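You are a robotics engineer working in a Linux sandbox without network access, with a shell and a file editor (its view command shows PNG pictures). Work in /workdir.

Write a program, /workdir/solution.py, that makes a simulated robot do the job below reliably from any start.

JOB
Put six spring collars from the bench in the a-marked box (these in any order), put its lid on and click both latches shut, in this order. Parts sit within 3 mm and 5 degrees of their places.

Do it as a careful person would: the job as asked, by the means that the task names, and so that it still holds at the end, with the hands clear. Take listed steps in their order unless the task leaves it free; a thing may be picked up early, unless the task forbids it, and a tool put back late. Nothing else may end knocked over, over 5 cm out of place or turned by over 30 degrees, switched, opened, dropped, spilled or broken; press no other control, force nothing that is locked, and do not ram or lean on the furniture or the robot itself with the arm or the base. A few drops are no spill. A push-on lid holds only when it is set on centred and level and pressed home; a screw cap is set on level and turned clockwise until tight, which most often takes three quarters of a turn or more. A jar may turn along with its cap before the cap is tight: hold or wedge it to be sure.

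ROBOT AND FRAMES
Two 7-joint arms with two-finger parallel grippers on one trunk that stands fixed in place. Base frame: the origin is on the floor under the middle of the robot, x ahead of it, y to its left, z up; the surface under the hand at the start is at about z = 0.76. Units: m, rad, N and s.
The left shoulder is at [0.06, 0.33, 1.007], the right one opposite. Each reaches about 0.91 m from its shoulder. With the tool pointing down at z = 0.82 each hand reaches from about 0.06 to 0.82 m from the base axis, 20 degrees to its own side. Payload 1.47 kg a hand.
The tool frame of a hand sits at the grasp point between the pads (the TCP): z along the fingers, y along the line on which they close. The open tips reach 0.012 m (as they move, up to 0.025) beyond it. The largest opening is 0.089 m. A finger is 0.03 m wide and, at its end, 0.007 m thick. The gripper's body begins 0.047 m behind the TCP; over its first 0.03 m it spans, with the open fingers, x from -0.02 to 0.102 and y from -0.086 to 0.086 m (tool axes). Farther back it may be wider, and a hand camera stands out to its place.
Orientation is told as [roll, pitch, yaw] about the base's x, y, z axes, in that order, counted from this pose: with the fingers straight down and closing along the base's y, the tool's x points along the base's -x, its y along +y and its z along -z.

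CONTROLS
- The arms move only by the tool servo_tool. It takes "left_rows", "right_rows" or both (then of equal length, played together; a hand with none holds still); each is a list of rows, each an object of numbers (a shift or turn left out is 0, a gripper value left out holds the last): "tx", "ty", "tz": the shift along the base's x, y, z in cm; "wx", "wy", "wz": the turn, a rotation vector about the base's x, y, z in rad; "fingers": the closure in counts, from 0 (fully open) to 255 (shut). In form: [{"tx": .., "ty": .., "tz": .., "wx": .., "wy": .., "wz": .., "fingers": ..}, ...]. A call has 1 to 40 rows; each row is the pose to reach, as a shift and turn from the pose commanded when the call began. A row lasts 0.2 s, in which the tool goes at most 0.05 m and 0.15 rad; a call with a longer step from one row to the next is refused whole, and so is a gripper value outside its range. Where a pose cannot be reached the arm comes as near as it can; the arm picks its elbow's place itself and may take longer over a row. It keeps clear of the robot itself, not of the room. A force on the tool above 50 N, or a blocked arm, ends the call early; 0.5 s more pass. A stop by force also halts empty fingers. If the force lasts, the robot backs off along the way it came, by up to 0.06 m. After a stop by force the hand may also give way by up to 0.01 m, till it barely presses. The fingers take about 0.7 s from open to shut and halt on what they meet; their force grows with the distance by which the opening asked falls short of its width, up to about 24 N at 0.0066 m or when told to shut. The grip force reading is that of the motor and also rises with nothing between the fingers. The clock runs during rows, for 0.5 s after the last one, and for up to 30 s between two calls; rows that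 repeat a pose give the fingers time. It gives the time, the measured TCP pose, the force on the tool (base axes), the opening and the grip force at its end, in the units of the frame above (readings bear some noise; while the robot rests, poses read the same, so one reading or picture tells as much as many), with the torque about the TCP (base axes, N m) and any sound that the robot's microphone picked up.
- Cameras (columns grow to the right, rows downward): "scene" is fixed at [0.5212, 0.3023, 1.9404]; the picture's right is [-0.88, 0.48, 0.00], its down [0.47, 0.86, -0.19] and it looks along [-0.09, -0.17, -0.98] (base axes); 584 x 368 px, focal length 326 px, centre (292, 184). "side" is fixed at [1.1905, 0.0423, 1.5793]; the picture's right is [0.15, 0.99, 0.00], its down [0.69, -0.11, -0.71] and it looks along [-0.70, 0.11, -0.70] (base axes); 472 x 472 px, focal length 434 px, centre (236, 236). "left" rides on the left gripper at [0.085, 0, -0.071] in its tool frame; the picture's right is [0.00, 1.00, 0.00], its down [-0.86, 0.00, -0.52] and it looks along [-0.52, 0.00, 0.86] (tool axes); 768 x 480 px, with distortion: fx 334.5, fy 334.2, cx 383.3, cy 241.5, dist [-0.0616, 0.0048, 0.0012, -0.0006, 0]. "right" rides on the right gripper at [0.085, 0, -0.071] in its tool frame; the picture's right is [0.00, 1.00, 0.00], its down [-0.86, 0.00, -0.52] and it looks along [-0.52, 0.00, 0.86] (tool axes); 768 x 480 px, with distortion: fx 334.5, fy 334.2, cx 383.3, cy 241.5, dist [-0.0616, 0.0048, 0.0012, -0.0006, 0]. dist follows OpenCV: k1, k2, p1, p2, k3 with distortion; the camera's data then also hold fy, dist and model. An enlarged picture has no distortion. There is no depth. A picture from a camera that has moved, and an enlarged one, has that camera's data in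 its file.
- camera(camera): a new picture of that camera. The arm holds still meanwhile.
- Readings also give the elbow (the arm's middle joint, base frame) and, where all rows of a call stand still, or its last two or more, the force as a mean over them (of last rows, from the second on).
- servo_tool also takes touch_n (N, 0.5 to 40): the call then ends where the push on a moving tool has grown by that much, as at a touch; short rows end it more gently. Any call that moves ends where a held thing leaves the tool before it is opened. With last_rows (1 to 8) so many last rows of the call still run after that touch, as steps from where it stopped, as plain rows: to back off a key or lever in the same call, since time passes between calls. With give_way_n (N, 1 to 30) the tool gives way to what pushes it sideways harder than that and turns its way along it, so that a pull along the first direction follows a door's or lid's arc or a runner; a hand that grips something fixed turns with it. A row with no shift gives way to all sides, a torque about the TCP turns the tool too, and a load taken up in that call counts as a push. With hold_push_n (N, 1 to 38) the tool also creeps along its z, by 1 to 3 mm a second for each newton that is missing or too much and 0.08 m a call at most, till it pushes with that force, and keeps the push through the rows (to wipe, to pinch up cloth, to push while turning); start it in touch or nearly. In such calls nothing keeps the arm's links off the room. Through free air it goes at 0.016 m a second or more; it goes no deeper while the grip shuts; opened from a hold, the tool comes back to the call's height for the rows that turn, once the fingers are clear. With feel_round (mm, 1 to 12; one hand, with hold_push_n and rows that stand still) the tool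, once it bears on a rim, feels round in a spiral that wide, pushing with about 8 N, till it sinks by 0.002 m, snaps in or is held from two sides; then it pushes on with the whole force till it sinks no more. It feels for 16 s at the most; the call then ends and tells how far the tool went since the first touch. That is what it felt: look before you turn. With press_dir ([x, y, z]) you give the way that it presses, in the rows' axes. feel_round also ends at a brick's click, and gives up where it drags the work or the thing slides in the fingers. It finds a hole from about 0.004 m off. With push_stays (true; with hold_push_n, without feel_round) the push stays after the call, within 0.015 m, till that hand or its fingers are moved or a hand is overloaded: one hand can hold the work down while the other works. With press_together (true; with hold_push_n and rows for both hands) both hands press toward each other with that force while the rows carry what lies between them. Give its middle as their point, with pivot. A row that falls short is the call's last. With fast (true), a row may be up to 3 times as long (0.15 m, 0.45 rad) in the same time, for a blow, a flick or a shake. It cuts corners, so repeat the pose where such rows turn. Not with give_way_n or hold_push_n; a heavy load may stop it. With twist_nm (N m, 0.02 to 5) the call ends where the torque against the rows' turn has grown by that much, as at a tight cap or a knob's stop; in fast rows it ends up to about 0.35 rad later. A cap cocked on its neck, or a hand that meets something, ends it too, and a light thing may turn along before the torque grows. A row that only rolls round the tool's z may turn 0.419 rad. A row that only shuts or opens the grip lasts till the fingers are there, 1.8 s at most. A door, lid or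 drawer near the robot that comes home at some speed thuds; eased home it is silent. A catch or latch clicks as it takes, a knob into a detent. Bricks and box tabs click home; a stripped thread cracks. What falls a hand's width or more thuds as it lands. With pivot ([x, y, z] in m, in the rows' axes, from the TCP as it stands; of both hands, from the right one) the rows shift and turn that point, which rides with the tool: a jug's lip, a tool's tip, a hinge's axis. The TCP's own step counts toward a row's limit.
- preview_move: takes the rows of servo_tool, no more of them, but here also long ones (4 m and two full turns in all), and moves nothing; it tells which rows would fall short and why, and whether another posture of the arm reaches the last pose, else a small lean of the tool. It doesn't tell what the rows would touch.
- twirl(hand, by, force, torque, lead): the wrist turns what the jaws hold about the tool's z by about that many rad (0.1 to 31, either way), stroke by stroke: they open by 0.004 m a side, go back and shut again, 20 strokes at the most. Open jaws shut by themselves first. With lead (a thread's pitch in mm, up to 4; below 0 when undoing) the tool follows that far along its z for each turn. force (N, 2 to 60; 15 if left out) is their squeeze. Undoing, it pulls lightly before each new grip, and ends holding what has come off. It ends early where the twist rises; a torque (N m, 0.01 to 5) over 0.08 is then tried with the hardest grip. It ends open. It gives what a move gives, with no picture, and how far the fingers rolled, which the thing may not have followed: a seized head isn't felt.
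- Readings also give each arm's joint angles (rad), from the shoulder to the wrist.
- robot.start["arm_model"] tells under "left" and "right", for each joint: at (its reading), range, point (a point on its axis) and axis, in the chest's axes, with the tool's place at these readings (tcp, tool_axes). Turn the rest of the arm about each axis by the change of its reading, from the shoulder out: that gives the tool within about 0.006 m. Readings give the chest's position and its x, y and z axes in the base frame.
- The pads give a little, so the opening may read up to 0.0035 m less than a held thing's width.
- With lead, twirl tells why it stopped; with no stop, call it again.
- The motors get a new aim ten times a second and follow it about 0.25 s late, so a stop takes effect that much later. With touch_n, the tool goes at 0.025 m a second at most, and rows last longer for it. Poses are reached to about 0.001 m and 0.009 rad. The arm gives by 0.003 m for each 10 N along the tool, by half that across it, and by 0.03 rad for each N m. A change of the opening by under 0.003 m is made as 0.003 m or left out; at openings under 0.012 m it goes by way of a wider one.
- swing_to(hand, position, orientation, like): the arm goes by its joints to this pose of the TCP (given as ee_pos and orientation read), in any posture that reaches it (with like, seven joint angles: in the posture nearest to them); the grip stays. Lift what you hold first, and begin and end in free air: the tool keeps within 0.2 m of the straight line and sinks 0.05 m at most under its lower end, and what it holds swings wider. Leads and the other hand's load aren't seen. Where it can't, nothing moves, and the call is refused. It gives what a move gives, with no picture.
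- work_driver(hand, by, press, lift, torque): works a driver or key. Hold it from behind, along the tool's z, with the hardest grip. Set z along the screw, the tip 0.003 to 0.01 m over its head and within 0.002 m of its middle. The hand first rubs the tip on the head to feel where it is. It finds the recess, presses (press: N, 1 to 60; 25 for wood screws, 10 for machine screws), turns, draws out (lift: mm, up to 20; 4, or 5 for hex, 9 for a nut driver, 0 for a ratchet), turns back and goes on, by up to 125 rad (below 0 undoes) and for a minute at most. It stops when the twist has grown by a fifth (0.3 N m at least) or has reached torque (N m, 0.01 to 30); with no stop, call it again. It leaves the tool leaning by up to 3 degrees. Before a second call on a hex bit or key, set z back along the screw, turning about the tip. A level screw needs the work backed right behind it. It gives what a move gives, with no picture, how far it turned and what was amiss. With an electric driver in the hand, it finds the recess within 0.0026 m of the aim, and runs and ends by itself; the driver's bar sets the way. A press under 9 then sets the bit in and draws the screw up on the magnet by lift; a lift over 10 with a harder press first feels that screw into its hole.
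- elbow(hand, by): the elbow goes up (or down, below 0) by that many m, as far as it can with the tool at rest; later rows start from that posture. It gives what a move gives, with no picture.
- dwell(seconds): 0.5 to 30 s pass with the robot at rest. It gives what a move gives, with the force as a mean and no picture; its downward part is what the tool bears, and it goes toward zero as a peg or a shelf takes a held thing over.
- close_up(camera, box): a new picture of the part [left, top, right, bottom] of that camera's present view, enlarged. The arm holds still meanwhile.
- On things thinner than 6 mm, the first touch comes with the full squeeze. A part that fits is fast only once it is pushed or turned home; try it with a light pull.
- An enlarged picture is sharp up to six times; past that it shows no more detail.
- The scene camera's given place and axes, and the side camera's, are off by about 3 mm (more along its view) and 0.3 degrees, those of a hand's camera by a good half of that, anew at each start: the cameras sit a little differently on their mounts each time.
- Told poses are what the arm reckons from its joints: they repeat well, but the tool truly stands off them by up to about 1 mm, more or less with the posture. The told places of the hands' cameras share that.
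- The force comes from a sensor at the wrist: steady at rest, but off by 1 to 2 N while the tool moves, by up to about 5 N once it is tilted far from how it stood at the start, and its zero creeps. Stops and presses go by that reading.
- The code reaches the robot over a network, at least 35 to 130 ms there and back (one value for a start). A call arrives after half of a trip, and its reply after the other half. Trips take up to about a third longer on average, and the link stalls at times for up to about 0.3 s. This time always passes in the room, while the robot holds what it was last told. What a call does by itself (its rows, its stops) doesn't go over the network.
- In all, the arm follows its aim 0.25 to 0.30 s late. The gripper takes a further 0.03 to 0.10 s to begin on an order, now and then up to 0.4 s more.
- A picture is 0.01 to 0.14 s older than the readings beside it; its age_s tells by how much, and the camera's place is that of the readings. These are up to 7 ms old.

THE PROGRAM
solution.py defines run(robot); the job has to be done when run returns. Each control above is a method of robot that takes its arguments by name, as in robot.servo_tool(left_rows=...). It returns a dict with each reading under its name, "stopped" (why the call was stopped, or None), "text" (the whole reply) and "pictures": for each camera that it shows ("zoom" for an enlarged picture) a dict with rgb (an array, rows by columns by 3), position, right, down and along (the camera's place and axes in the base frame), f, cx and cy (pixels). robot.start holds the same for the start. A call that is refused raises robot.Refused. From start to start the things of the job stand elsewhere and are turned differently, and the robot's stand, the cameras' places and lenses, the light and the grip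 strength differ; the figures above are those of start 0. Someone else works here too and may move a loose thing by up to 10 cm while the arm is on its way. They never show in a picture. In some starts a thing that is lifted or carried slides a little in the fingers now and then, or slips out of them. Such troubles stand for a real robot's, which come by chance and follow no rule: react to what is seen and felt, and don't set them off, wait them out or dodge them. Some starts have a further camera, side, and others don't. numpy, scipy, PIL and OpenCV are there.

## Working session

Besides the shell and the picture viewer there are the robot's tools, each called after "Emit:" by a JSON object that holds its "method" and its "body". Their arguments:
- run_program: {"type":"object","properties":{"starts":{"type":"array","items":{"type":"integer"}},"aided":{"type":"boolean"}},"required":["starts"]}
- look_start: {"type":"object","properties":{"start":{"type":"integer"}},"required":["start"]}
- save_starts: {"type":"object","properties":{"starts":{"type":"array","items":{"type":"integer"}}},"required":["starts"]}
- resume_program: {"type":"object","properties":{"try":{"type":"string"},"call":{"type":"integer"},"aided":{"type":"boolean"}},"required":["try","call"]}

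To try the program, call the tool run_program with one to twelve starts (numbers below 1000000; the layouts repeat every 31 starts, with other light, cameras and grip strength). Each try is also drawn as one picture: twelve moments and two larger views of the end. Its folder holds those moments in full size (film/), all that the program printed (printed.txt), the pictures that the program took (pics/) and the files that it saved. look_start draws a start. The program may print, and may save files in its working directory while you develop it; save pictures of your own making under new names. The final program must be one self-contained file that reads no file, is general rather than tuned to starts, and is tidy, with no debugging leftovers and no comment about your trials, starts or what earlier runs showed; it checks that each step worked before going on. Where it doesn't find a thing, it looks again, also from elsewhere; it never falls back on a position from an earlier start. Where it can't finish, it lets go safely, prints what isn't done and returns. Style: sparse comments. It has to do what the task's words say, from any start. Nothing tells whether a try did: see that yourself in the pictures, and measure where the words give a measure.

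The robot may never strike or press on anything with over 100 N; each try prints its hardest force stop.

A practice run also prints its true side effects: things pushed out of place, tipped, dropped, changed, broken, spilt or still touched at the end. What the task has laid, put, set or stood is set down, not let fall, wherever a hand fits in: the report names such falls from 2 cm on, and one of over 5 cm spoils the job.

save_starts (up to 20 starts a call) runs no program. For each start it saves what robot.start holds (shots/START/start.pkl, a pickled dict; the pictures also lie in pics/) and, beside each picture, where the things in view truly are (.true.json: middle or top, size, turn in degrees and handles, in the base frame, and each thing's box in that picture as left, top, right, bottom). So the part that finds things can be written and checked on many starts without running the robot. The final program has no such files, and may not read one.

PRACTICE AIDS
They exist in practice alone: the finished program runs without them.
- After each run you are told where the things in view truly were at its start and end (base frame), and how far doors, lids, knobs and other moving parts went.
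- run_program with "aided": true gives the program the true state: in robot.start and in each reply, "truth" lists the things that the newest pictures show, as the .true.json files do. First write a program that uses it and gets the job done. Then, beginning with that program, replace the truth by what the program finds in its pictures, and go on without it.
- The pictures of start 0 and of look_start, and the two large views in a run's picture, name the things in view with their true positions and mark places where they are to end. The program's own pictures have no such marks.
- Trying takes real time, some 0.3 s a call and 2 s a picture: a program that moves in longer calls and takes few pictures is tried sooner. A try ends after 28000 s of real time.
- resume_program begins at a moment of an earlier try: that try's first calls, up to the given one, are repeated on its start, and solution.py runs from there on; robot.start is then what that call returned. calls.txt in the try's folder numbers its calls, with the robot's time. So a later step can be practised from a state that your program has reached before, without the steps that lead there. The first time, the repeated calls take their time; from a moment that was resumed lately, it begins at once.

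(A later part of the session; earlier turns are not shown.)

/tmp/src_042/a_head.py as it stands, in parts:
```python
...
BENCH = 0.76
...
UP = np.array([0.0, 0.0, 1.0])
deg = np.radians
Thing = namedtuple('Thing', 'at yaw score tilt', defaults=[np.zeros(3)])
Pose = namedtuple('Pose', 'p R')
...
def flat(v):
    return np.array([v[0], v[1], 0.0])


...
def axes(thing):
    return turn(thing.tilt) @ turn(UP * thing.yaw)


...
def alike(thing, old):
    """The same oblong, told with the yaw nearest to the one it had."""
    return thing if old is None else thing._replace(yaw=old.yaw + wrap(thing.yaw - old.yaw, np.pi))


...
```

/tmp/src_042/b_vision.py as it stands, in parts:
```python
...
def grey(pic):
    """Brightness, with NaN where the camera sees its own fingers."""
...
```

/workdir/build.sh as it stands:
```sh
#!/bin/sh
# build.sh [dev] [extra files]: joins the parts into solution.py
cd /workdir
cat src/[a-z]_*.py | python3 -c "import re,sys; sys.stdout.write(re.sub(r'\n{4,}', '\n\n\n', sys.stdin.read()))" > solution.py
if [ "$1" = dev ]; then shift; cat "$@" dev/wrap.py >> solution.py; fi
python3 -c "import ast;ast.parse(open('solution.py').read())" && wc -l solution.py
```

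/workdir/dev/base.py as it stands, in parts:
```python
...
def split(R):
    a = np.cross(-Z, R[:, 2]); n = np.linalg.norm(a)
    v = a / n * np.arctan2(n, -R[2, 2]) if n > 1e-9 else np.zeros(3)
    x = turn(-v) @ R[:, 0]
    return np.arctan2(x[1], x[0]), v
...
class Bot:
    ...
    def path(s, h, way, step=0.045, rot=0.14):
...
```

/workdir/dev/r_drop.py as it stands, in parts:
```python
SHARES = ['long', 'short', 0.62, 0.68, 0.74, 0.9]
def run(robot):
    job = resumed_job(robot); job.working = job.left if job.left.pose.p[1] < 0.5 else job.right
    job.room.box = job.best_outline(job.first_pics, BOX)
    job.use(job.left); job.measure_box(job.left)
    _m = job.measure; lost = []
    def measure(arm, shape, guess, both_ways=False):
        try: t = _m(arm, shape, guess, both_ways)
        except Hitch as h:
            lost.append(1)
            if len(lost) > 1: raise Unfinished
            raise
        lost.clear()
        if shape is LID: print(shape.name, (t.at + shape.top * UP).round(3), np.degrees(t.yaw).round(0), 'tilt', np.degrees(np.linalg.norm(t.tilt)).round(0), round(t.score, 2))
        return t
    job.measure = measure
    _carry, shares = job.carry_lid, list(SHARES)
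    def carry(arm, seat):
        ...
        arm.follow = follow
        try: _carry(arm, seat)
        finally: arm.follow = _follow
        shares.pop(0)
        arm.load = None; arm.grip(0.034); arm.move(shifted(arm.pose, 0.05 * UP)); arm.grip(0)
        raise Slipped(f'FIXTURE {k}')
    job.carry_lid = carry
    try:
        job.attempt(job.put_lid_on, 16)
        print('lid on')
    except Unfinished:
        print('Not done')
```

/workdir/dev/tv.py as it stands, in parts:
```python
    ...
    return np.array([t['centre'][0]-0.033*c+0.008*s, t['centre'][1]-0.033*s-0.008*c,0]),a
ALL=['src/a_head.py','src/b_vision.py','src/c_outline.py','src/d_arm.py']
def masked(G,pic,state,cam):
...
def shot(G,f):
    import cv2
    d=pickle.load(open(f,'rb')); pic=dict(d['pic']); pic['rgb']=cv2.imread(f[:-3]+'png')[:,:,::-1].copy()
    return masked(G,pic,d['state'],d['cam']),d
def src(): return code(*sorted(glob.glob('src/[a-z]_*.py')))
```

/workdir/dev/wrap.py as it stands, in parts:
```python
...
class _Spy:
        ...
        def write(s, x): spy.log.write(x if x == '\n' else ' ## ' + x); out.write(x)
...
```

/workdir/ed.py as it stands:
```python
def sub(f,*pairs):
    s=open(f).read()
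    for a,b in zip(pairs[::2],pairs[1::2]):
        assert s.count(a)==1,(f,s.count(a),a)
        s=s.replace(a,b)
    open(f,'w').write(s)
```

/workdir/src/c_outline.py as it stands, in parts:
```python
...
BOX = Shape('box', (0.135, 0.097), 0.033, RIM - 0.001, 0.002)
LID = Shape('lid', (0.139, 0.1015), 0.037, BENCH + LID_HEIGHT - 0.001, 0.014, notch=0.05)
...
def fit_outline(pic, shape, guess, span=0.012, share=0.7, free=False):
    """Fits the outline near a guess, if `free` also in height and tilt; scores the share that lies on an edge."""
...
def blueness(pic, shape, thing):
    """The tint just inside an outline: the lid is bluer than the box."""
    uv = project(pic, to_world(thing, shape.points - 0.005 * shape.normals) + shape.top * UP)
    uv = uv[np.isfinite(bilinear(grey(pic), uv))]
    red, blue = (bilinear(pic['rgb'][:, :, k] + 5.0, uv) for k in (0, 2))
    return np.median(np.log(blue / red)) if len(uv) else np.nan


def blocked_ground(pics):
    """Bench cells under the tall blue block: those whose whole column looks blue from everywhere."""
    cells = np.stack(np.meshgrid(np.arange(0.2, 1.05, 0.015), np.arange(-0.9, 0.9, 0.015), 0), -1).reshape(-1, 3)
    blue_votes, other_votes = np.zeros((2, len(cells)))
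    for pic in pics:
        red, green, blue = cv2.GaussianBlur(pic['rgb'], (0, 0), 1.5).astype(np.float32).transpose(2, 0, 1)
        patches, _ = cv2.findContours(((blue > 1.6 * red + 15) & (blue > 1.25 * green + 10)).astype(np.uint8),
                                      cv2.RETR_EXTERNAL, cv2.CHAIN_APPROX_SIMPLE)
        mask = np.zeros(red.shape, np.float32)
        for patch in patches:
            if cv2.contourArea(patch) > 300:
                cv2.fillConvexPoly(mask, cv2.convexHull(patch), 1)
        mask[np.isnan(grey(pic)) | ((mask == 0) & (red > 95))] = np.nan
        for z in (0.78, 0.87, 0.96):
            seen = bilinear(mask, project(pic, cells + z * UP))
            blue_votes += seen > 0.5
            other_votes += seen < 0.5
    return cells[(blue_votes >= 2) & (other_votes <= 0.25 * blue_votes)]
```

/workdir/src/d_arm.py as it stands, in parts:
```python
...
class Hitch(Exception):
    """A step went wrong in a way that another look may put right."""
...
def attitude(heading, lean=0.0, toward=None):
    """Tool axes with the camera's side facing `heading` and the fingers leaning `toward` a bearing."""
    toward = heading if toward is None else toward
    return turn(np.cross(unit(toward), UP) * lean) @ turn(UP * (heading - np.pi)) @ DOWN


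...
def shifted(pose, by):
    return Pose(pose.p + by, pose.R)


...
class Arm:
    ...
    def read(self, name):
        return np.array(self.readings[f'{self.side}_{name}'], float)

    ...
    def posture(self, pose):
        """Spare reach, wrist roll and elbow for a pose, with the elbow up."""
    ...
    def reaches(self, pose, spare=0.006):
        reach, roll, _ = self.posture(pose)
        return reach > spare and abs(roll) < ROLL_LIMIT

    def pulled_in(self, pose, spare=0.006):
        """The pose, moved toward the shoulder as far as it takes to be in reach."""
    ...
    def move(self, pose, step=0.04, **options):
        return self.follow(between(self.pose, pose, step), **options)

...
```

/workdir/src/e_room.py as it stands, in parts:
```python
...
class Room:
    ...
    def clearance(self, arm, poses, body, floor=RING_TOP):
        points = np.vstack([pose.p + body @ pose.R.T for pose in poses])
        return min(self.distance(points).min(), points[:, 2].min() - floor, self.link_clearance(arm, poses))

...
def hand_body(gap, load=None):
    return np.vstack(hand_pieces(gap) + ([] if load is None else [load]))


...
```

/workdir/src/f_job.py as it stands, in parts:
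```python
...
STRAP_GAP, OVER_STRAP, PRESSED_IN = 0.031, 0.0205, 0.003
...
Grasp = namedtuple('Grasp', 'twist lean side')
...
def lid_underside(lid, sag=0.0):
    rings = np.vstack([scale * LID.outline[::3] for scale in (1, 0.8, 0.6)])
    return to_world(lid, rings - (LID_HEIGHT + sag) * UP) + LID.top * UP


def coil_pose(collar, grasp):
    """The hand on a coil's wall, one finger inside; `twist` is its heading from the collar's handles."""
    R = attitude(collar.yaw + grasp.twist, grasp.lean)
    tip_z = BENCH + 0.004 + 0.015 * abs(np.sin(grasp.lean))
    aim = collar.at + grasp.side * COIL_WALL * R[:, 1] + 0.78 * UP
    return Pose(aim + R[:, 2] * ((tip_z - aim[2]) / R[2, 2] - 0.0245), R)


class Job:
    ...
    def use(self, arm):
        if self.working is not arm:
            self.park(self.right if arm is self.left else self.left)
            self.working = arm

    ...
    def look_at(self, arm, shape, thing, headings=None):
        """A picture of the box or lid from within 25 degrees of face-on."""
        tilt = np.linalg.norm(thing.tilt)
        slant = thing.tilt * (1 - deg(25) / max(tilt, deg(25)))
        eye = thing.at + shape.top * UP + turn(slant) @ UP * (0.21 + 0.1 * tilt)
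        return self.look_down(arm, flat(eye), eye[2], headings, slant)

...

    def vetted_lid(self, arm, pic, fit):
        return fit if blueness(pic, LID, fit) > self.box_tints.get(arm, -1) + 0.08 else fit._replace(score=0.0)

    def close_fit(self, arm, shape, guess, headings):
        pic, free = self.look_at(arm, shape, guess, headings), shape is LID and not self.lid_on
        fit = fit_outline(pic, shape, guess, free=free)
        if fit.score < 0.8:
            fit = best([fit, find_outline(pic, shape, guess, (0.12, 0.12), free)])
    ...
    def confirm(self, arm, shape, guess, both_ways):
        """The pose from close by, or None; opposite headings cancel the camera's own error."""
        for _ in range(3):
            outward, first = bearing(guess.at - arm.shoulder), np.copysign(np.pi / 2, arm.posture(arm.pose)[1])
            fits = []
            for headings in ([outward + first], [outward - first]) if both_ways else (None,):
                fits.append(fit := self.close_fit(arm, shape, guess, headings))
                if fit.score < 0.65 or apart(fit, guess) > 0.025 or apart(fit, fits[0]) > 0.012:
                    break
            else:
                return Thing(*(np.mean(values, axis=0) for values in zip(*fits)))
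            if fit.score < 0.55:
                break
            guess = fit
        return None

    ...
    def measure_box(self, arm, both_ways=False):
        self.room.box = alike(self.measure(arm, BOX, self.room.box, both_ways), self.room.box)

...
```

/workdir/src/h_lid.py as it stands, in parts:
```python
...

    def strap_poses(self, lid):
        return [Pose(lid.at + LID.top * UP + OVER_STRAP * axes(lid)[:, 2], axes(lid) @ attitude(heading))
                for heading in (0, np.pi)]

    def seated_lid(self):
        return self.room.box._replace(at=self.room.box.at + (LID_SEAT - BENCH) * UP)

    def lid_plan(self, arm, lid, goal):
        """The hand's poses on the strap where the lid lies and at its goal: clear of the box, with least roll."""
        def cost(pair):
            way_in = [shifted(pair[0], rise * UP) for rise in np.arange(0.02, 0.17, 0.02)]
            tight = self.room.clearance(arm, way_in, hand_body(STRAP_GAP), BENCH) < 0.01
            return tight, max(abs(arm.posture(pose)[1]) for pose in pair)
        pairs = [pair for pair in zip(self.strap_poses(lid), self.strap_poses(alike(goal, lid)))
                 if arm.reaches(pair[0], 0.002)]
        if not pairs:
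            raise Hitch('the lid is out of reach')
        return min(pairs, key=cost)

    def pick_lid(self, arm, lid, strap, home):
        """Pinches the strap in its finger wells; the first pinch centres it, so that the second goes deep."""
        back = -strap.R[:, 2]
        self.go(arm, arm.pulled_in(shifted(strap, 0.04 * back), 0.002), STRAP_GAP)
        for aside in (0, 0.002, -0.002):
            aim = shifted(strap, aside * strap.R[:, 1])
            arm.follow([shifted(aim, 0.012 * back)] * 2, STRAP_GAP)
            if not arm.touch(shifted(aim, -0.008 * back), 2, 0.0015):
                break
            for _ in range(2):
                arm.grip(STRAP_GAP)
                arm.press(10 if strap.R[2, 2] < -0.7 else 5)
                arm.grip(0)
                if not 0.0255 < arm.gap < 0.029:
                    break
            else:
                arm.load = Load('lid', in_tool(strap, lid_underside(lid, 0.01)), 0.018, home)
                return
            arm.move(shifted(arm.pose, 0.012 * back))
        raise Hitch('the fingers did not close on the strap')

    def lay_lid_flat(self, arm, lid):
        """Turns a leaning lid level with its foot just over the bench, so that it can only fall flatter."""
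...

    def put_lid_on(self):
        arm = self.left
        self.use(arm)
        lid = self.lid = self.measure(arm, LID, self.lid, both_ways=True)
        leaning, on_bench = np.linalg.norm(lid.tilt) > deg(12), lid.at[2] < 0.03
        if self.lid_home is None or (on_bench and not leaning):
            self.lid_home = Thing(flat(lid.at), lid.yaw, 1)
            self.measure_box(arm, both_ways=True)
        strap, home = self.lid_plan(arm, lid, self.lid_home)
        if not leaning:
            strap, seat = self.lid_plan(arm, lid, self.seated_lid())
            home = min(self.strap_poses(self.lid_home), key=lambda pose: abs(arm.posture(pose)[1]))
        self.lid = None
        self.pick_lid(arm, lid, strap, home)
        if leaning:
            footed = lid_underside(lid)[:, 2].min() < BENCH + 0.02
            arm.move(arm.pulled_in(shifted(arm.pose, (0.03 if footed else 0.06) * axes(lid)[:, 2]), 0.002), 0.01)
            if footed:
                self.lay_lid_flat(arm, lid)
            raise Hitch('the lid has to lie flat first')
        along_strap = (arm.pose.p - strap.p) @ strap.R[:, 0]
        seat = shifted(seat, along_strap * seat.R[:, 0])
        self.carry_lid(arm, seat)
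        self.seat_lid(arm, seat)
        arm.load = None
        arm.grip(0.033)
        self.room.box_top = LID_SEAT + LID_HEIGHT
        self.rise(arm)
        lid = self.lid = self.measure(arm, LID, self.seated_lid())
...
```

View /tmp/m.png

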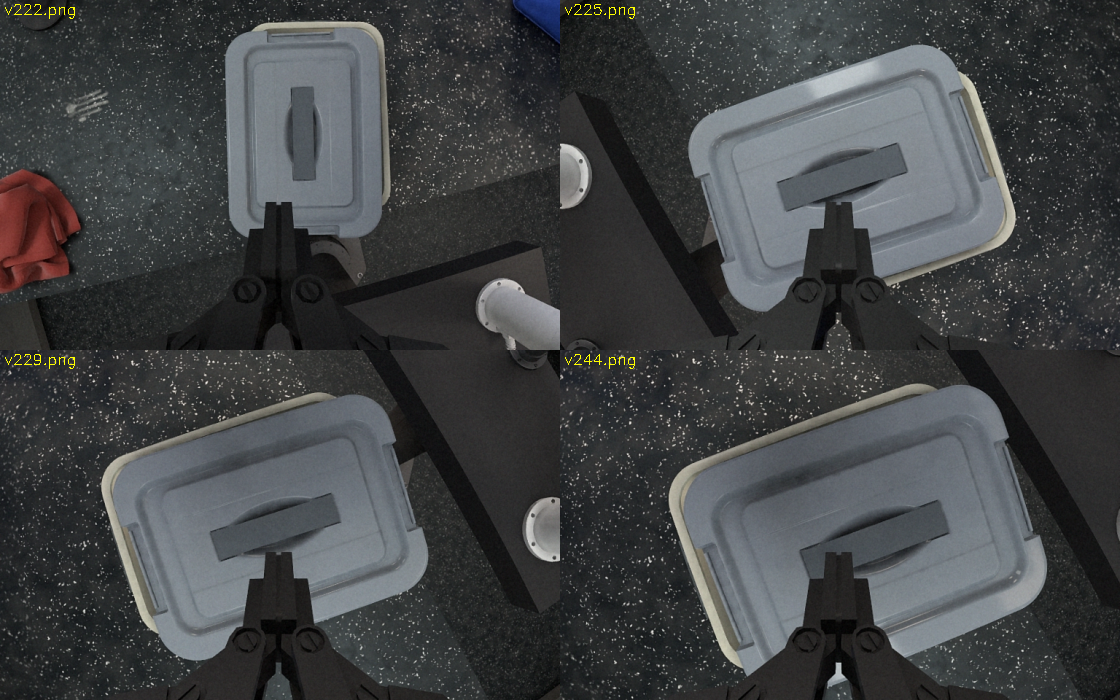

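```bash
cd /workdir && grep -n -A14 "^def grey" src/b_vision.py; cat >> src/c_outline.py <<'EOF'
EOF
python - <<'EOF'
from ed import sub
sub('src/c_outline.py', '''def blocked_ground(pics):''', '''def without_box(pic, box_tint):
    """The picture with all that is tinted like the box darkened, so that the lid stands out against the rim."""
    red, _, blue = cv2.GaussianBlur(pic['rgb'] + np.float32(5), (0, 0), 1).transpose(2, 0, 1)
    return {**pic, 'grey': grey(pic) * np.interp(np.log(blue / red) - box_tint, [0.04, 0.12], [0.3, 1])}


def blocked_ground(pics):''')
EOF
cat > dev/t_wb.py <<'EOF'
import sys; sys.path.insert(0,'dev')
from tv import *
import re
G=src(); globals().update(G)
np.set_printoptions(precision=1, suppress=True)
for d in sys.argv[1:]:
    lines=open(d+'/log.txt').read().split('\n'); lid=box=None; tint=None; res=[]
    for l in lines:
        m=re.search(r"\('LID'[^)]*\)",l); lid=eval(m.group(0)) if m else lid
        m=re.search(r"\('BOX'[^)]*\)",l); box=eval(m.group(0)) if m else box
        if l.endswith(' left') and 'picture<' in l:
            n=int(l.split()[0]); f=f'{d}/v{n:03d}.pkl'
            if 'measure_box' in l and tint is None:
                pic=shot(G,f)[0]; tint=blueness(pic,BOX,fit_outline(pic,BOX,Thing(np.array([box[1],box[2],0]),deg(box[4]),1)))
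            elif 'put_lid_on' in l and 'measure_box' not in l and lid[3]>0.92 and lid[5]<5 and ('close_fit' in l or 'measure<put' in l):
                pic=shot(G,f)[0]; g=Thing(np.array([lid[1],lid[2],lid[3]+0.008-LID.top]),deg(lid[4]),1); s=f'{d[5:]} {n} z{lid[3]} off {1000*np.hypot(lid[1]-box[1],lid[2]-box[2]):.0f}'
                for p in pic, without_box(pic,tint):
                    t=fit_outline(p,LID,g,free=True); s+=f' | {1000*(t.at-g.at)} t{np.degrees(np.linalg.norm(t.tilt)):.1f} s{t.score:.2f} b{blueness(pic,LID,t)-tint:.2f}'
                print(s)
EOF
python dev/t_wb.py runs/041_* runs/046_* runs/047_* runs/050_* | cut -c1-130
```

```text
23:def grey(pic):
24-    """Brightness, with NaN where the camera sees its own fingers."""
25-    if 'grey' not in pic:
26-        image = pic['rgb'].astype(np.float32).mean(2)
27-        hidden = np.zeros(image.shape, np.uint8)
28-        for part in pic.get('fingers', ()):
29-            uv = project(pic, part)
30-            uv = uv[uv[:, 0] > -1e4]
31-            if len(uv) > 2:
32-                cv2.fillConvexPoly(hidden, cv2.convexHull(np.round(uv).astype(np.int32)), 1)
33-        image[hidden > 0] = np.nan
34-        pic['grey'] = image
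35-    return pic['grey']
36-
37-
041_start0 159 z0.934 off 2 | [ 1.1  1.7 -3.8] t0.2 s1.00 b0.21 | [ 1.1  1.7 -3.8] t0.2 s1.00 b0.21
041_start1 148 z0.933 off 1 | [-0.5  1.3 -0.1] t0.4 s1.00 b0.21 | [-0.5  1.3 -0. ] t0.4 s1.00 b0.21
041_start13 197 z0.933 off 1 | [-2.1  0.9 -3.6] t0.3 s1.00 b0.21 | [-2.1  0.9 -3.6] t0.3 s1.00 b0.21
041_start22 144 z0.933 off 0 | [-0.7  2.2 -2.5] t0.1 s0.99 b0.23 | [-0.7  2.2 -2.5] t0.1 s0.99 b0.23
041_start23 172 z0.933 off 1 | [-0.7 -1.2 -3.9] t0.1 s1.00 b0.20 | [-0.7 -1.2 -3.9] t0.1 s1.00 b0.20
041_start24 173 z0.943 off 99 | [ 0.7  0.8 -0.6] t1.8 s0.97 b0.20 | [ 1.4  1.5 -1.9] t2.1 s1.00 b0.20
041_start24 176 z0.943 off 99 | [0.8 0.8 0.1] t1.9 s0.96 b0.20 | [1.3 1.2 0. ] t2.0 s1.00 b0.21
041_start24 180 z0.943 off 99 | [-0.3  0.1  0.2] t1.7 s0.66 b0.21 | [-2.3 -0.6 -0.2] t2.3 s1.00 b0.21
041_start24 201 z0.934 off 1 | [ 1.9  0.  -0.7] t0.1 s1.00 b0.21 | [ 1.9  0.  -0.7] t0.1 s1.00 b0.21
041_start26 148 z0.933 off 1 | [-0.4 -1.3 -1.4] t0.4 s0.99 b0.22 | [-0.5 -1.3 -1.4] t0.4 s0.99 b0.22
041_start27 146 z0.933 off 1 | [-1.4 -0.8 -2.8] t0.0 s1.00 b0.22 | [-1.5 -0.8 -2.7] t0.0 s0.99 b0.22
041_start28 210 z0.933 off 1 | [-0.8 -0.2 -2.7] t0.1 s0.99 b0.21 | [-0.8 -0.2 -2.7] t0.1 s0.99 b0.21
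041_start29 149 z0.933 off 0 | [ 1.6  1.1 -2.1] t0.2 s1.00 b0.21 | [ 1.6  1.1 -2.1] t0.2 s1.00 b0.21
041_start5 209 z0.933 off 1 | [-1.   1.  -2.4] t0.2 s0.99 b0.20 | [-1.   1.  -2.4] t0.2 s0.99 b0.20
041_start50 182 z0.933 off 0 | [ 1.2 -3.2  1.5] t0.1 s1.00 b0.22 | [ 1.2 -3.2  1.5] t0.2 s1.00 b0.22
046_start45 402 z0.942 off 85 | [-1.8  0.6 -4.8] t2.2 s0.85 b0.18 | [-1.7  0.6 -4.5] t2.2 s0.85 b0.18
046_start45 405 z0.942 off 85 | [-1.6  0.1 -4.3] t1.8 s1.00 b0.19 | [-1.6  0.1 -4.3] t1.8 s1.00 b0.19
046_start45 409 z0.942 off 85 | [ 1.6 -2.2 -3.9] t1.6 s0.79 b0.19 | [ 1.4 -2.4 -4.3] t1.5 s1.00 b0.19
046_start45 427 z0.941 off 50 | [-1.6  0.6 -5.1] t2.4 s0.73 b0.19 | [-1.8  0.7 -4.8] t2.5 s0.74 b0.19
046_start45 430 z0.941 off 50 | [-1.3  0.9 -4.6] t2.5 s0.78 b0.18 | [-1.3  0.9 -4.6] t2.5 s0.78 b0.18
046_start45 433 z0.941 off 50 | [0. 0. 0.] t0.0 s0.00 b0.19 | [0. 0. 0.] t0.0 s0.00 b0.19
046_start45 436 z0.941 off 50 | [-1.1  1.5 -3.2] t2.5 s0.92 b0.19 | [-1.   1.6 -3.1] t2.5 s0.97 b0.19
046_start45 439 z0.941 off 50 | [ 6.3 -7.6 -5.2] t2.9 s0.77 b0.19 | [ 9.3 -5.2 -7.1] t3.9 s0.90 b0.20
046_start45 444 z0.941 off 50 | [0. 0. 0.] t0.0 s0.00 b0.19 | [0. 0. 0.] t0.0 s0.00 b0.19
046_start45 447 z0.941 off 50 | [-1.5  0.3 -5. ] t2.5 s0.98 b0.19 | [-1.5  0.3 -5. ] t2.5 s0.98 b0.19
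046_start45 450 z0.941 off 50 | [0. 0. 0.] t0.0 s0.00 b0.17 | [0. 0. 0.] t0.0 s0.00 b0.17
046_start45 453 z0.941 off 50 | [ 5.2  5.4 -5. ] t4.9 s0.69 b0.20 | [ 2.2  2.7 -5.4] t1.9 s0.90 b0.20
046_start45 456 z0.941 off 50 | [-0.6  0.4 -2.9] t3.1 s0.39 b0.18 | [-0.6  0.4 -2.9] t3.1 s0.39 b0.18
046_start45 460 z0.941 off 50 | [-1.7  0.7 -5.9] t2.4 s0.76 b0.19 | [-1.8  0.7 -5.6] t2.5 s0.77 b0.19
046_start45 463 z0.941 off 50 | [-1.1  1.  -4.7] t2.5 s0.78 b0.18 | [-1.1  1.  -4.7] t2.5 s0.78 b0.18
046_start45 466 z0.941 off 50 | [0. 0. 0.] t0.0 s0.00 b0.19 | [0. 0. 0.] t0.0 s0.00 b0.19
046_start45 469 z0.941 off 50 | [-1.2  1.9 -2.5] t2.5 s0.91 b0.19 | [-1.1  1.7 -2.8] t2.5 s0.94 b0.19
046_start45 472 z0.941 off 50 | [-0.5  1.5 -4.4] t2.4 s0.72 b0.19 | [-0.4  1.5 -4.2] t2.4 s0.90 b0.19
046_start45 475 z0.941 off 50 | [ 10.8 -22.3  -8. ] t2.4 s0.60 b0.18 | [ 10.7 -22.1  -7.9] t2.1 s0.64 b0.18
046_start45 480 z0.941 off 50 | [0. 0. 0.] t0.0 s0.00 b0.19 | [0. 0. 0.] t0.0 s0.00 b0.19
046_start45 483 z0.941 off 50 | [-1.5  0.2 -5.2] t2.6 s0.99 b0.19 | [-1.5  0.2 -5.1] t2.6 s0.99 b0.19
046_start45 486 z0.941 off 50 | [0. 0. 0.] t0.0 s0.00 b0.17 | [0. 0. 0.] t0.0 s0.00 b0.17
046_start45 489 z0.941 off 50 | [ 4.8  5.5 -5.3] t5.0 s0.70 b0.20 | [ 2.   3.1 -5.7] t1.9 s0.92 b0.20
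046_start45 492 z0.941 off 50 | [-0.7  0.6 -3. ] t2.9 s0.39 b0.18 | [-0.7  0.6 -3. ] t2.9 s0.39 b0.18
047_start13 342 z0.943 off 107 | [-2.2  2.  -5.4] t1.1 s0.81 b0.21 | [-2.1  1.3 -4. ] t0.8 s0.91 b0.21
047_start13 345 z0.943 off 107 | [-2.   1.6 -4.8] t0.9 s0.90 b0.21 | [-2.1  1.4 -4.6] t0.9 s0.92 b0.21
047_start13 349 z0.943 off 107 | [ 0.6 -0.2 -4.6] t0.9 s0.97 b0.20 | [ 0.6 -0.2 -4.5] t1.0 s1.00 b0.20
047_start13 367 z0.94 off 50 | [-2.9  2.5 -3.1] t2.1 s0.93 b0.21 | [-2.6  0.9 -4. ] t1.9 s1.00 b0.21
047_start13 370 z0.94 off 50 | [-2.5  2.3 -3.5] t2.3 s0.88 b0.21 | [-2.3  1.7 -3.3] t2.1 s0.94 b0.21
047_start13 374 z0.94 off 50 | [ 0.1 -0.  -3.9] t2.2 s0.97 b0.20 | [ 0.  -0.  -3.8] t2.2 s1.00 b0.20
047_start13 393 z0.941 off 23 | [-1.8 -5.6 -3.8] t2.3 s0.54 b0.21 | [-2.8  0.2 -4.8] t1.8 s1.00 b0.21
047_start13 396 z0.941 off 23 | [-3.6  7.1  7.6] t8.9 s0.28 b0.23 | [-2.6  2.6  2.1] t1.9 s0.34 b0.23
047_start13 399 z0.941 off 23 | [ -1.8 -13.6  -4.3] t0.6 s0.92 b0.19 | [-2.7 -0.9 -4.2] t2.2 s1.00 b0.19
047_start13 402 z0.941 off 23 | [-2.7  0.9 -4.2] t2.0 s0.98 b0.19 | [-2.7  0.8 -4.3] t2.0 s1.00 b0.19
047_start13 405 z0.941 off 23 | [ 15.7 -16.7 -11.8] t2.3 s0.85 b0.19 | [ 15.7 -16.7 -11.8] t2.3 s0.85 b0.19
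047_start13 410 z0.941 off 23 | [-2.2  1.  -4.1] t2.0 s0.64 b0.21 | [-2.2  1.  -4.1] t2.0 s0.64 b0.21
047_start13 413 z0.941 off 23 | [-2.3  1.6 -4.3] t1.9 s0.95 b0.21 | [-2.3  1.6 -4.3] t2.0 s1.00 b0.21
047_start13 416 z0.941 off 23 | [0. 0. 0.] t0.0 s0.00 bnan | [0. 0. 0.] t0.0 s0.00 bnan
047_start13 419 z0.941 off 23 | [0. 0. 0.] t0.0 s0.00 bnan | [0. 0. 0.] t0.0 s0.00 bnan
047_start13 423 z0.941 off 23 | [0. 0. 0.] t0.0 s0.00 bnan | [0. 0. 0.] t0.0 s0.00 bnan
047_start13 427 z0.941 off 23 | [0. 0. 0.] t0.0 s0.00 bnan | [0. 0. 0.] t0.0 s0.00 bnan
047_start13 430 z0.941 off 23 | [0. 0. 0.] t0.0 s0.00 bnan | [0. 0. 0.] t0.0 s0.00 bnan
047_start13 433 z0.941 off 23 | [-1.5 -0.1 -4.3] t1.9 s0.97 b0.20 | [-1.5 -1.  -3.7] t1.6 s0.99 b0.20
047_start13 436 z0.941 off 23 | [ 0.  -0.1 -4.3] t2.0 s0.64 b0.20 | [ 0.  -0.1 -4.3] t2.0 s0.64 b0.20
047_start13 439 z0.941 off 23 | [-0.5 -0.3 -3.2] t1.9 s0.76 b0.20 | [-0.5 -0.3 -3.2] t1.9 s0.76 b0.20
047_start13 443 z0.941 off 23 | [ 0.3 -0.1 -5.3] t2.0 s0.88 b0.20 | [ 0.3 -0.1 -5.3] t2.0 s0.88 b0.20
047_start13 446 z0.941 off 23 | [-0.3 -0.4 -4.4] t1.9 s0.95 b0.20 | [-0.3 -0.4 -4.4] t1.9 s1.00 b0.20
047_start13 450 z0.941 off 23 | [-3.   2.2 -3.9] t2.0 s0.90 b0.21 | [-1.9  0.8 -4.1] t1.8 s0.95 b0.21
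047_start13 470 z0.933 off 1 | [-2.9  0.7 -3.7] t0.3 s1.00 b0.21 | [-2.9  0.7 -3.7] t0.3 s1.00 b0.21
050_start1 142 z0.943 off 130 | [-1.5  1.8 -0.9] t1.2 s0.91 b0.21 | [-1.5  1.6 -0.8] t1.2 s1.00 b0.21
050_start1 146 z0.943 off 130 | [-1.6  0.  -0.4] t1.5 s0.89 b0.20 | [-1.8 -0.1 -0.8] t1.4 s1.00 b0.20
050_start1 150 z0.943 off 130 | [ 0.3  1.1 -0.5] t1.1 s0.82 b0.21 | [ 0.2  0.9 -0.9] t1.0 s1.00 b0.21
050_start1 169 z0.942 off 110 | [-1.1  1.9 -1.5] t2.4 s0.92 b0.21 | [-1.2  1.5 -1.9] t2.3 s1.00 b0.21
050_start1 172 z0.942 off 110 | [-1.2 -0.1 -1. ] t2.5 s0.88 b0.20 | [-1.5 -0.2 -1.5] t2.4 s1.00 b0.20
050_start1 176 z0.942 off 110 | [ 1.   1.  -0.7] t1.9 s0.85 b0.21 | [ 1.   0.8 -1.1] t1.9 s1.00 b0.21
050_start1 195 z0.939 off 92 | [-1.7  1.9 -1. ] t2.7 s0.91 b0.21 | [-1.9  1.8 -1. ] t2.6 s1.00 b0.21
050_start1 198 z0.939 off 92 | [-1.9  0.4 -0.4] t3.3 s0.91 b0.20 | [-2.   0.3 -0.7] t3.2 s1.00 b0.20
050_start1 203 z0.939 off 92 | [ 0.3  1.5 -0.3] t3.0 s0.88 b0.21 | [ 0.3  1.2 -0.8] t2.8 s1.00 b0.21
050_start1 222 z0.944 off 35 | [-1.8  1.9 10.5] t7.7 s0.85 b0.10 | [-1.2  2.  -2.5] t3.0 s1.00 b0.21
050_start1 225 z0.944 off 35 | [-4.9  5.   8.4] t11.7 s0.88 b0.18 | [-1.6  0.2 -1.5] t3.4 s0.97 b0.20
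050_start1 229 z0.944 off 35 | [ 8.1 -5.8  7.5] t2.6 s0.76 b0.01 | [ 0.7  1.3 -1.4] t3.4 s0.99 b0.22
050_start1 232 z0.944 off 35 | [11.5 -0.4 -2.2] t3.5 s0.74 b0.20 | [11.6 -1.6 -2.8] t3.5 s0.84 b0.20
050_start1 236 z0.944 off 35 | [-1.4 -5.5  0.8] t2.6 s0.87 b0.18 | [ 1.8  2.1 -2. ] t3.6 s0.97 b0.20
050_start1 240 z0.944 off 35 | [14.8  2.1  7.9] t9.8 s0.41 b0.19 | [14.7  2.2  7.8] t9.8 s0.42 b0.19
050_start1 244 z0.944 off 35 | [10.1 -8.9  5.5] t1.9 s0.70 b0.01 | [ 0.7  1.1 -1.3] t3.4 s0.99 b0.22
050_start1 249 z0.944 off 35 | [-0.3  6.2  7.3] t15.4 s0.59 b0.22 | [4.6 2.2 2.8] t5.7 s0.73 b0.21
050_start1 252 z0.944 off 35 | [0. 0. 0.] t0.0 s0.00 bnan | [0. 0. 0.] t0.0 s0.00 bnan
050_start1 255 z0.944 off 35 | [13.2 -0.2  9.8] t8.7 s0.64 b0.22 | [-1.5  2.6  1.8] t5.2 s0.74 b0.23
050_start1 259 z0.944 off 35 | [2.2 0.9 8.6] t8.1 s0.75 b0.10 | [ 1.1  1.3 -2.3] t3.2 s0.99 b0.22
050_start1 262 z0.944 off 35 | [ 8.5 -6.5  7.4] t2.0 s0.78 b0.02 | [ 0.9  1.2 -1.1] t3.4 s1.00 b0.22
050_start1 265 z0.944 off 35 | [12.2 -1.  -1.9] t3.6 s0.69 b0.20 | [11.7 -1.9 -2.4] t3.5 s0.83 b0.20
050_start1 268 z0.944 off 35 | [  9.7 -10.4  -5.7] t3.0 s0.91 b0.20 | [ 7.1  0.  -2.5] t3.6 s0.89 b0.20
050_start1 271 z0.944 off 35 | [-1.5 -5.8  1.1] t2.6 s0.86 b0.18 | [ 1.8  1.8 -1.6] t3.6 s0.98 b0.19
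050_start1 274 z0.944 off 35 | [14.8  3.1  7. ] t9.7 s0.39 b0.20 | [14.8  3.1  7. ] t9.8 s0.39 b0.20
050_start1 277 z0.944 off 35 | [10.3 -9.7  5.5] t0.9 s0.70 b0.02 | [ 0.6  1.  -1.4] t3.4 s0.99 b0.21
050_start1 282 z0.944 off 35 | [-0.3  6.3  7.4] t15.6 s0.59 b0.22 | [4.1 2.3 2. ] t5.2 s0.73 b0.21
050_start1 285 z0.944 off 35 | [0. 0. 0.] t0.0 s0.00 bnan | [0. 0. 0.] t0.0 s0.00 bnan
050_start1 288 z0.944 off 35 | [0. 0. 0.] t0.0 s0.00 bnan | [0. 0. 0.] t0.0 s0.00 bnan
050_start1 291 z0.944 off 35 | [0. 0. 0.] t0.0 s0.00 bnan | [0. 0. 0.] t0.0 s0.00 bnan
050_start1 295 z0.944 off 35 | [0. 0. 0.] t0.0 s0.00 bnan | [0. 0. 0.] t0.0 s0.00 bnan
050_start1 299 z0.944 off 35 | [0. 0. 0.] t0.0 s0.00 bnan | [0. 0. 0.] t0.0 s0.00 bnan
050_start1 302 z0.944 off 35 | [ 8.9 -2.4 10.4] t7.0 s0.72 b0.20 | [-2.3  1.7 -1.5] t3.2 s1.00 b0.20
```

```bash
cd /workdir && python - <<'EOF'
from ed import sub
sub('src/f_job.py', '''    def vetted_lid(self, arm, pic, fit):
        return fit if blueness(pic, LID, fit) > self.box_tints.get(arm, -1) + 0.08 else fit._replace(score=0.0)

    def close_fit(self, arm, shape, guess, headings):
        pic, free = self.look_at(arm, shape, guess, headings), shape is LID and not self.lid_on
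        fit = fit_outline(pic, shape, guess, free=free)
''', '''    def box_tint(self, arm):
        return self.box_tints.get(arm, -1)

    def vetted_lid(self, arm, pic, fit):
        return fit if blueness(pic, LID, fit) > self.box_tint(arm) + 0.08 else fit._replace(score=0.0)

    def close_fit(self, arm, shape, guess, headings):
        pic, free = self.look_at(arm, shape, guess, headings), shape is LID and not self.lid_on
        if free:
            pic = without_box(pic, self.box_tint(arm))
        fit = fit_outline(pic, shape, guess, free=free)
''')
sub('src/h_lid.py', '''        fits = []
        for rest in rests:
''', '''        pic, fits = without_box(pic, self.box_tint(arm)), []
        for rest in rests:
''')
sub('dev/r_drop.py', "SHARES = ['long', 'short', 0.62, 0.68, 0.74, 0.9]", "SHARES = [0.2, 0.45, 0.58, 0.66, 0.72, 0.9, 0.96]", 'job.put_lid_on, 16', 'job.put_lid_on, 20')
EOF
./build.sh dev dev/resume.py dev/r_drop.py; grep -o "('BOX'[^)]*)" runs/041_start2[2-9]/log.txt | sort -u -t: -k1,1; for r in runs/041_start2[2-9]; do echo $r $(grep -m1 "put_lid_on" $r/log.txt | cut -c1-60); done
```

```text
1616 solution.py
runs/041_start22/log.txt:('BOX', 0.437, 0.163, 0.848, -65.0, 0)
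runs/041_start23/log.txt:('BOX', 0.568, 0.122, 0.848, -114.0, 0)
runs/041_start24/log.txt:('BOX', 0.547, 0.223, 0.848, 75.0, 0)
runs/041_start26/log.txt:('BOX', 0.475, 0.19, 0.848, 102.0, 0)
runs/041_start27/log.txt:('BOX', 0.458, 0.138, 0.848, -77.0, 0)
runs/041_start28/log.txt:('BOX', 0.599, 0.112, 0.848, 133.0, 0)
runs/041_start29/log.txt:('BOX', 0.456, 0.114, 0.848, 137.0, 0)
runs/041_start22 110 213.3 go<park<use<put_lid_on r 22 [0.2998, -0.5599, 1.15
runs/041_start23 140 251.1 go<look_down<measure<put_lid_on l 15 [0.552, 0.491
runs/041_start24 145 255.5 go<look_down<measure<put_lid_on l 15 [0.4845, 0.57
runs/041_start26 112 221.6 go<park<use<put_lid_on r 23 [0.2999, -0.5605, 1.15
runs/041_start27 110 221.0 go<park<use<put_lid_on r 21 [0.2999, -0.561, 1.150
runs/041_start28 178 317.2 go<look_down<measure<put_lid_on l 15 [0.5435, 0.45
runs/041_start29 115 225.2 go<park<use<put_lid_on r 20 [0.2989, -0.5604, 1.15
```

Emit:
{"method": "resume_program", "body": {"try": "041_start28", "call": 176, "aided": true}}

```text
start 28: the program ran to its end; ended at 548 s after 189 calls; force stops 0; side effects: none; picture: runs/051_start28/film.png
truly, at the start (base frame, m): spring collar middle [0.77, -0.169, 0.771], turned -94.0 degrees; A-marked box top [0.599, 0.112, 0.763], turned 133.0 degrees; spring collar middle [0.442, -0.287, 0.771], turned -2.0 degrees; spring collar middle [0.46, -0.16, 0.771], turned 0.0 degrees; spring collar middle [0.721, -0.386, 0.771], turned -30.0 degrees; spring collar middle [0.44, -0.4, 0.771], turned -13.0 degrees; spring collar middle [0.591, -0.256, 0.771], turned -3.0 degrees; A-marked box middle [0.599, 0.112, 0.848], turned 133.0 degrees; A-marked box lid middle [0.553, 0.418, 0.768], turned 3.0 degrees;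 A-marked box rear latch middle [0.503, 0.215, 0.911], turned to 165.0 degrees (shut 0.0, open 165.0); grey latch tongue middle [0.497, 0.222, 0.904], turned to 0.0 degrees (shut 0.0, open 20.0); collar grip middle [0.422, -0.3, 0.775], turned to -0.0 degrees (shut 0.0, open 40.0); A-marked box front latch middle [0.694, 0.009, 0.911], turned to 165.0 degrees (shut 0.0, open 165.0); collar grip middle [0.44, -0.174, 0.775], turned to -0.0 degrees (shut 0.0, open 40.0); grey latch tongue middle [0.701, 0.002, 0.904], turned to 0.0 degrees (shut 0.0, open 20.0); collar grip middle [0.418, -0.409, 0.775], turned to -0.0 degrees (shut 0.0, open 40.0)
truly, at the end (base frame, m): spring collar middle [0.631, 0.092, 0.774], turned 133.0 degrees; A-marked box top [0.599, 0.112, 0.763], turned 133.0 degrees; spring collar middle [0.567, 0.134, 0.774], turned -46.0 degrees; spring collar middle [0.63, 0.089, 0.795], turned 133.0 degrees; spring collar middle [0.567, 0.134, 0.795], turned -46.0 degrees; spring collar middle [0.634, 0.089, 0.815], turned 136.0 degrees; spring collar middle [0.56, 0.134, 0.815], turned -49.0 degrees; A-marked box middle [0.599, 0.112, 0.848], turned 133.0 degrees; A-marked box lid middle [0.594, 0.358, 0.848], turned -48.0 degrees; grey strap end middle [0.568, 0.39, 0.85], turned to -0.0 degrees (shut 0.0, open 33.0); A-marked box lid handle middle [0.596, 0.36, 0.85], slid to -0.0 (shut 0.0, open 0.022); grey strap end middle [0.623, 0.33, 0.85], turned to -0.0 degrees (shut 0.0, open 33.0); grey latch tongue middle [0.497, 0.222, 0.904], turned to 0.0 degrees (shut 0.0, open 20.0); A-marked box rear latch middle [0.503, 0.215, 0.911], turned to 165.0 degrees (shut 0.0, open 165.0); red gym shorts middle [0.502, 0.666, 0.79], its own corners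 (two of the hem, then the upper outer ends) [[0.458, 0.553, 0.785], [0.431, 0.668, 0.761], [0.578, 0.702, 0.762], [0.478, 0.532, 0.767]], the middle of its top edge [0.625, 0.631, 0.776], 19% lying open; collar grip middle [0.537, 0.139, 0.819], turned to -0.0 degrees (shut 0.0, open 40.0)
truly, parts that move: A-marked box rear latch turns from 0 (shut) to 165 (open) degrees: 165 at the start, 165 to 165 on the way, 165 at the end; grey latch tongue turns from 0 (shut) to 20 (open) degrees: 0 at the start, 0 to 0 on the way, 0 at the end; collar grip turns from 0 (shut) to 40 (open) degrees: -0 at the start, -0 to -0 on the way, -0 at the end; A-marked box front latch turns from 0 (shut) to 165 (open) degrees: 165 at the start, 165 to 165 on the way, 165 at the end; collar grip turns from 0 (shut) to 40 (open) degrees: -0 at the start, -0 to -0 on the way, -0 at the end; grey latch tongue turns from 0 (shut) to 20 (open) degrees: 0 at the start, 0 to 0 on the way, 0 at the end; collar grip turns from 0 (shut) to 40 (open) degrees: -0 at the start, -0 to -0 on the way, -0 at the end; collar grip turns from 0 (shut) to 40 (open) degrees: -0 at the start, -0 to -0 on the way, -0 at the end
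lid [0.553 0.417 0.772] 3.0 tilt 0.0 0.99
FIXTURE 0.2; trying again
lid [0.596 0.36  0.85 ] 132.0 tilt 55.0 0.98
the lid is out of reach; trying again
lid [0.597 0.36  0.85 ] 132.0 tilt 55.0 0.98
the lid is out of reach; trying again
lid [0.596 0.36  0.85 ] 132.0 tilt 55.0 0.96
the lid is out of reach; trying again
lid [0.596 0.36  0.85 ] 132.0 tilt 55.0 0.96
the lid is out of reach; trying again
lid [0.596 0.36  0.85 ] 132.0 tilt 55.0 0.96
the lid is out of reach; trying again
lid [0.596 0.36  0.85 ] 132.0 tilt 55.0 0.95
the lid is out of reach; trying again
lid [0.596 0.36  0.85 ] 132.0 tilt 55.0 0.98
the lid is out of reach; trying again
lid [0.597 0.36  0.85 ] 132.0 tilt 55.0 0.96
the lid is out of reach; trying again
lid [0.597 0.36  0.85 ] 132.0 tilt 55.0 0.97
the lid is out of reach; trying again
lid [0.597 0.36  0.85 ] 132.0 tilt 55.0 0.96
the lid is out of reach; trying again
lid [0.596 0.36  0.85 ] 132.0 tilt 55.0 0.96
the lid is out of reach; trying again
lid [0.597 0.36  0.85 ] 132.0 tilt 55.0 0.96
the lid is out of reach; trying again
lid [0.596 0.36  0.85 ] 132.0 tilt 55.0 0.98
the lid is out of reach; trying again
lid [0.596 0.36  0.85 ] 132.0 tilt 55.0 0.96
the lid is out of reach; trying again
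lid [0.596 0.36  0.85 ] 132.0 tilt 55.0 0.96
the lid is out of reach; trying again
lid [0.596 0.36  0.85 ] 132.0 tilt 55.0 0.97
the lid is out of reach; trying again
lid [0.596 0.36  0.85 ] 132.0 tilt 55.0 0.97
the lid is out of reach; trying again
lid [0.596 0.36  0.85 ] 132.0 tilt 55.0 0.96
the lid is out of reach; trying again
lid [0.597 0.36  0.85 ] 132.0 tilt 55.0 0.97
the lid is out of reach; trying again
Not done
```

```bash
cd /workdir && python - <<'EOF'
from ed import sub
s = open('src/h_lid.py').read()
a = s.index('    def strap_poses(self')
b = s.index('    def seated_lid(self')
s = s[:a] + s[b:]
a = s.index('    def lid_plan(self')
b = s.index('    def pick_lid(self')
s = s[:a] + '''    def strap_grasp(self, arm, lid, goal):
        """A pinch clear of the box, with the least lean, then the least roll of the wrist here and at the goal."""
        def cost(grasp):
            poses = [strap_pose(thing, grasp) for thing in (lid, alike(goal, lid))]
            way_in = [shifted(poses[0], rise * UP) for rise in np.arange(0.02, 0.17, 0.02)]
            tight = self.room.clearance(arm, way_in, hand_body(STRAP_GAP), BENCH) < 0.01
            return tight, abs(grasp.lean), max(abs(arm.posture(pose)[1]) for pose in poses)
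        grasps = [Grasp(twist, lean, 0) for twist in (0, np.pi) for lean in deg([0, 12, -12, 24, -24])]
        grasps = [grasp for grasp in grasps if arm.reaches(strap_pose(lid, grasp), 0.002 + 0.05 * abs(grasp.lean))]
        if not grasps:
            raise Hitch('the lid is out of reach')
        return min(grasps, key=cost)

''' + s[b:]
a = s.index('    def put_lid_on(self')
b = s.index('        along_strap = ')
s = s[:a] + '''    def put_lid_on(self):
        arm = self.left
        self.use(arm)
        lid = self.measure(arm, LID, self.lid, both_ways=True)
        self.lid, leaning = None, np.linalg.norm(lid.tilt) > deg(12)
        if self.lid_home is None or (lid.at[2] < 0.03 and not leaning):
            self.lid_home = Thing(flat(arm.pulled_in(strap_pose(lid, Grasp(0, 0, 0)), 0.02).p), lid.yaw, 1)
            self.measure_box(arm, both_ways=True)
        grasp = self.strap_grasp(arm, lid, self.lid_home if leaning else self.seated_lid())
        strap, seat, home = (strap_pose(alike(thing, lid), grasp) for thing in (lid, self.seated_lid(), self.lid_home))
        self.pick_lid(arm, lid, strap, home)
        if leaning:
            footed = lid_underside(lid)[:, 2].min() < BENCH + 0.02
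            arm.move(arm.pulled_in(shifted(arm.pose, (0.03 if footed else 0.06) * axes(lid)[:, 2]), 0.002), 0.01)
            if footed:
                self.lay_lid_flat(arm, lid)
        if leaning or grasp.lean:
            raise Hitch('the lid has to be laid flat and in easy reach first')
''' + s[b:]
open('src/h_lid.py', 'w').write(s)
sub('src/f_job.py', '''def coil_pose(collar, grasp):''', '''def strap_pose(lid, grasp):
    """The hand on the lid's strap; leaning along it reaches farther, but holds by the pads' corners only."""
    R = axes(lid) @ attitude(grasp.twist, grasp.lean)
    well = lid.at + LID.top * UP + (OVER_STRAP - 0.0245) * axes(lid)[:, 2]
    return Pose(well - R @ [-0.015 * np.sign(grasp.lean), 0, 0.0245], R)


def coil_pose(collar, grasp):''')
sub('dev/r_drop.py', "        lost.clear()\n", "        lost.clear()\n        if shape is LID:\n            seen.append(t.at.round(2).tolist())\n            if seen[-4:].count(seen[-1]) == 4: raise Unfinished\n", "lost = []", "lost = []; seen = []")
EOF
grep -n "lid_plan\|strap_poses\|self.lid\b" src/*; ./build.sh dev dev/resume.py dev/r_drop.py
```

```text
src/f_job.py:55:        self.lid = self.lid_home = self.box_home = None
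src/f_job.py:250:        self.lid = self.best_outline(self.first_pics, LID)
src/h_lid.py:111:        lid = self.measure(arm, LID, self.lid, both_ways=True)
src/h_lid.py:112:        self.lid, leaning = None, np.linalg.norm(lid.tilt) > deg(12)
src/h_lid.py:134:        lid = self.lid = self.measure(arm, LID, self.seated_lid())
1621 solution.py
```

Emit:
{"method": "resume_program", "body": {"try": "041_start28", "call": 176, "aided": true}}

```text
start 28: the program ran to its end; ended at 727 s after 292 calls; force stops 0; side effects: none; picture: runs/052_start28/film.png
truly, at the start (base frame, m): spring collar middle [0.77, -0.169, 0.771], turned -94.0 degrees; A-marked box top [0.599, 0.112, 0.763], turned 133.0 degrees; spring collar middle [0.442, -0.287, 0.771], turned -2.0 degrees; spring collar middle [0.46, -0.16, 0.771], turned 0.0 degrees; spring collar middle [0.721, -0.386, 0.771], turned -30.0 degrees; spring collar middle [0.44, -0.4, 0.771], turned -13.0 degrees; spring collar middle [0.591, -0.256, 0.771], turned -3.0 degrees; A-marked box middle [0.599, 0.112, 0.848], turned 133.0 degrees; A-marked box lid middle [0.553, 0.418, 0.768], turned 3.0 degrees; A-marked box rear latch middle [0.503, 0.215, 0.911], turned to 165.0 degrees (shut 0.0, open 165.0); grey latch tongue middle [0.497, 0.222, 0.904], turned to 0.0 degrees (shut 0.0, open 20.0); collar grip middle [0.422, -0.3, 0.775], turned to -0.0 degrees (shut 0.0, open 40.0); A-marked box front latch middle [0.694, 0.009, 0.911], turned to 165.0 degrees (shut 0.0, open 165.0); collar grip middle [0.44, -0.174, 0.775], turned to -0.0 degrees (shut 0.0, open 40.0); grey latch tongue middle [0.701, 0.002, 0.904], turned to 0.0 degrees (shut 0.0, open 20.0); collar grip middle [0.418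, -0.409, 0.775], turned to -0.0 degrees (shut 0.0, open 40.0)
truly, at the end (base frame, m): 
truly, parts that move: A-marked box rear latch turns from 0 (shut) to 165 (open) degrees: 165 at the start, 165 to 165 on the way, 165 at the end; grey latch tongue turns from 0 (shut) to 20 (open) degrees: 0 at the start, 0 to 0 on the way, 0 at the end; collar grip turns from 0 (shut) to 40 (open) degrees: -0 at the start, -0 to -0 on the way, -0 at the end; A-marked box front latch turns from 0 (shut) to 165 (open) degrees: 165 at the start, 165 to 165 on the way, 165 at the end; collar grip turns from 0 (shut) to 40 (open) degrees: -0 at the start, -0 to -0 on the way, -0 at the end; grey latch tongue turns from 0 (shut) to 20 (open) degrees: 0 at the start, 0 to 0 on the way, 0 at the end; collar grip turns from 0 (shut) to 40 (open) degrees: -0 at the start, -0 to -0 on the way, -0 at the end; grey latch tongue turns from 0 (shut) to 20 (open) degrees: 0 at the start, 0 to 0 on the way, 0 at the end
lid [0.553 0.416 0.772] 3.0 tilt 0.0 1.0
FIXTURE 0.2; trying again
lid [0.6   0.354 0.851] 132.0 tilt 57.0 0.96
the lid has to be laid flat and in easy reach first; trying again
lid [0.648 0.392 0.772] 133.0 tilt 0.0 0.98
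FIXTURE 0.45; trying again
lid [0.645 0.257 0.861] 155.0 tilt 74.0 1.0
the lid has to be laid flat and in easy reach first; trying again
lid [0.678 0.358 0.772] 155.0 tilt 0.0 1.0
FIXTURE 0.58; trying again
lid [0.782 0.252 0.775] 123.0 tilt 0.0 0.97
the left hand was held up on its way; trying again
lid [0.782 0.252 0.775] 123.0 tilt 0.0 0.97
the left hand was held up on its way; trying again
lid [0.782 0.252 0.775] 123.0 tilt 0.0 0.97
the left hand was held up on its way; trying again
Not done
```

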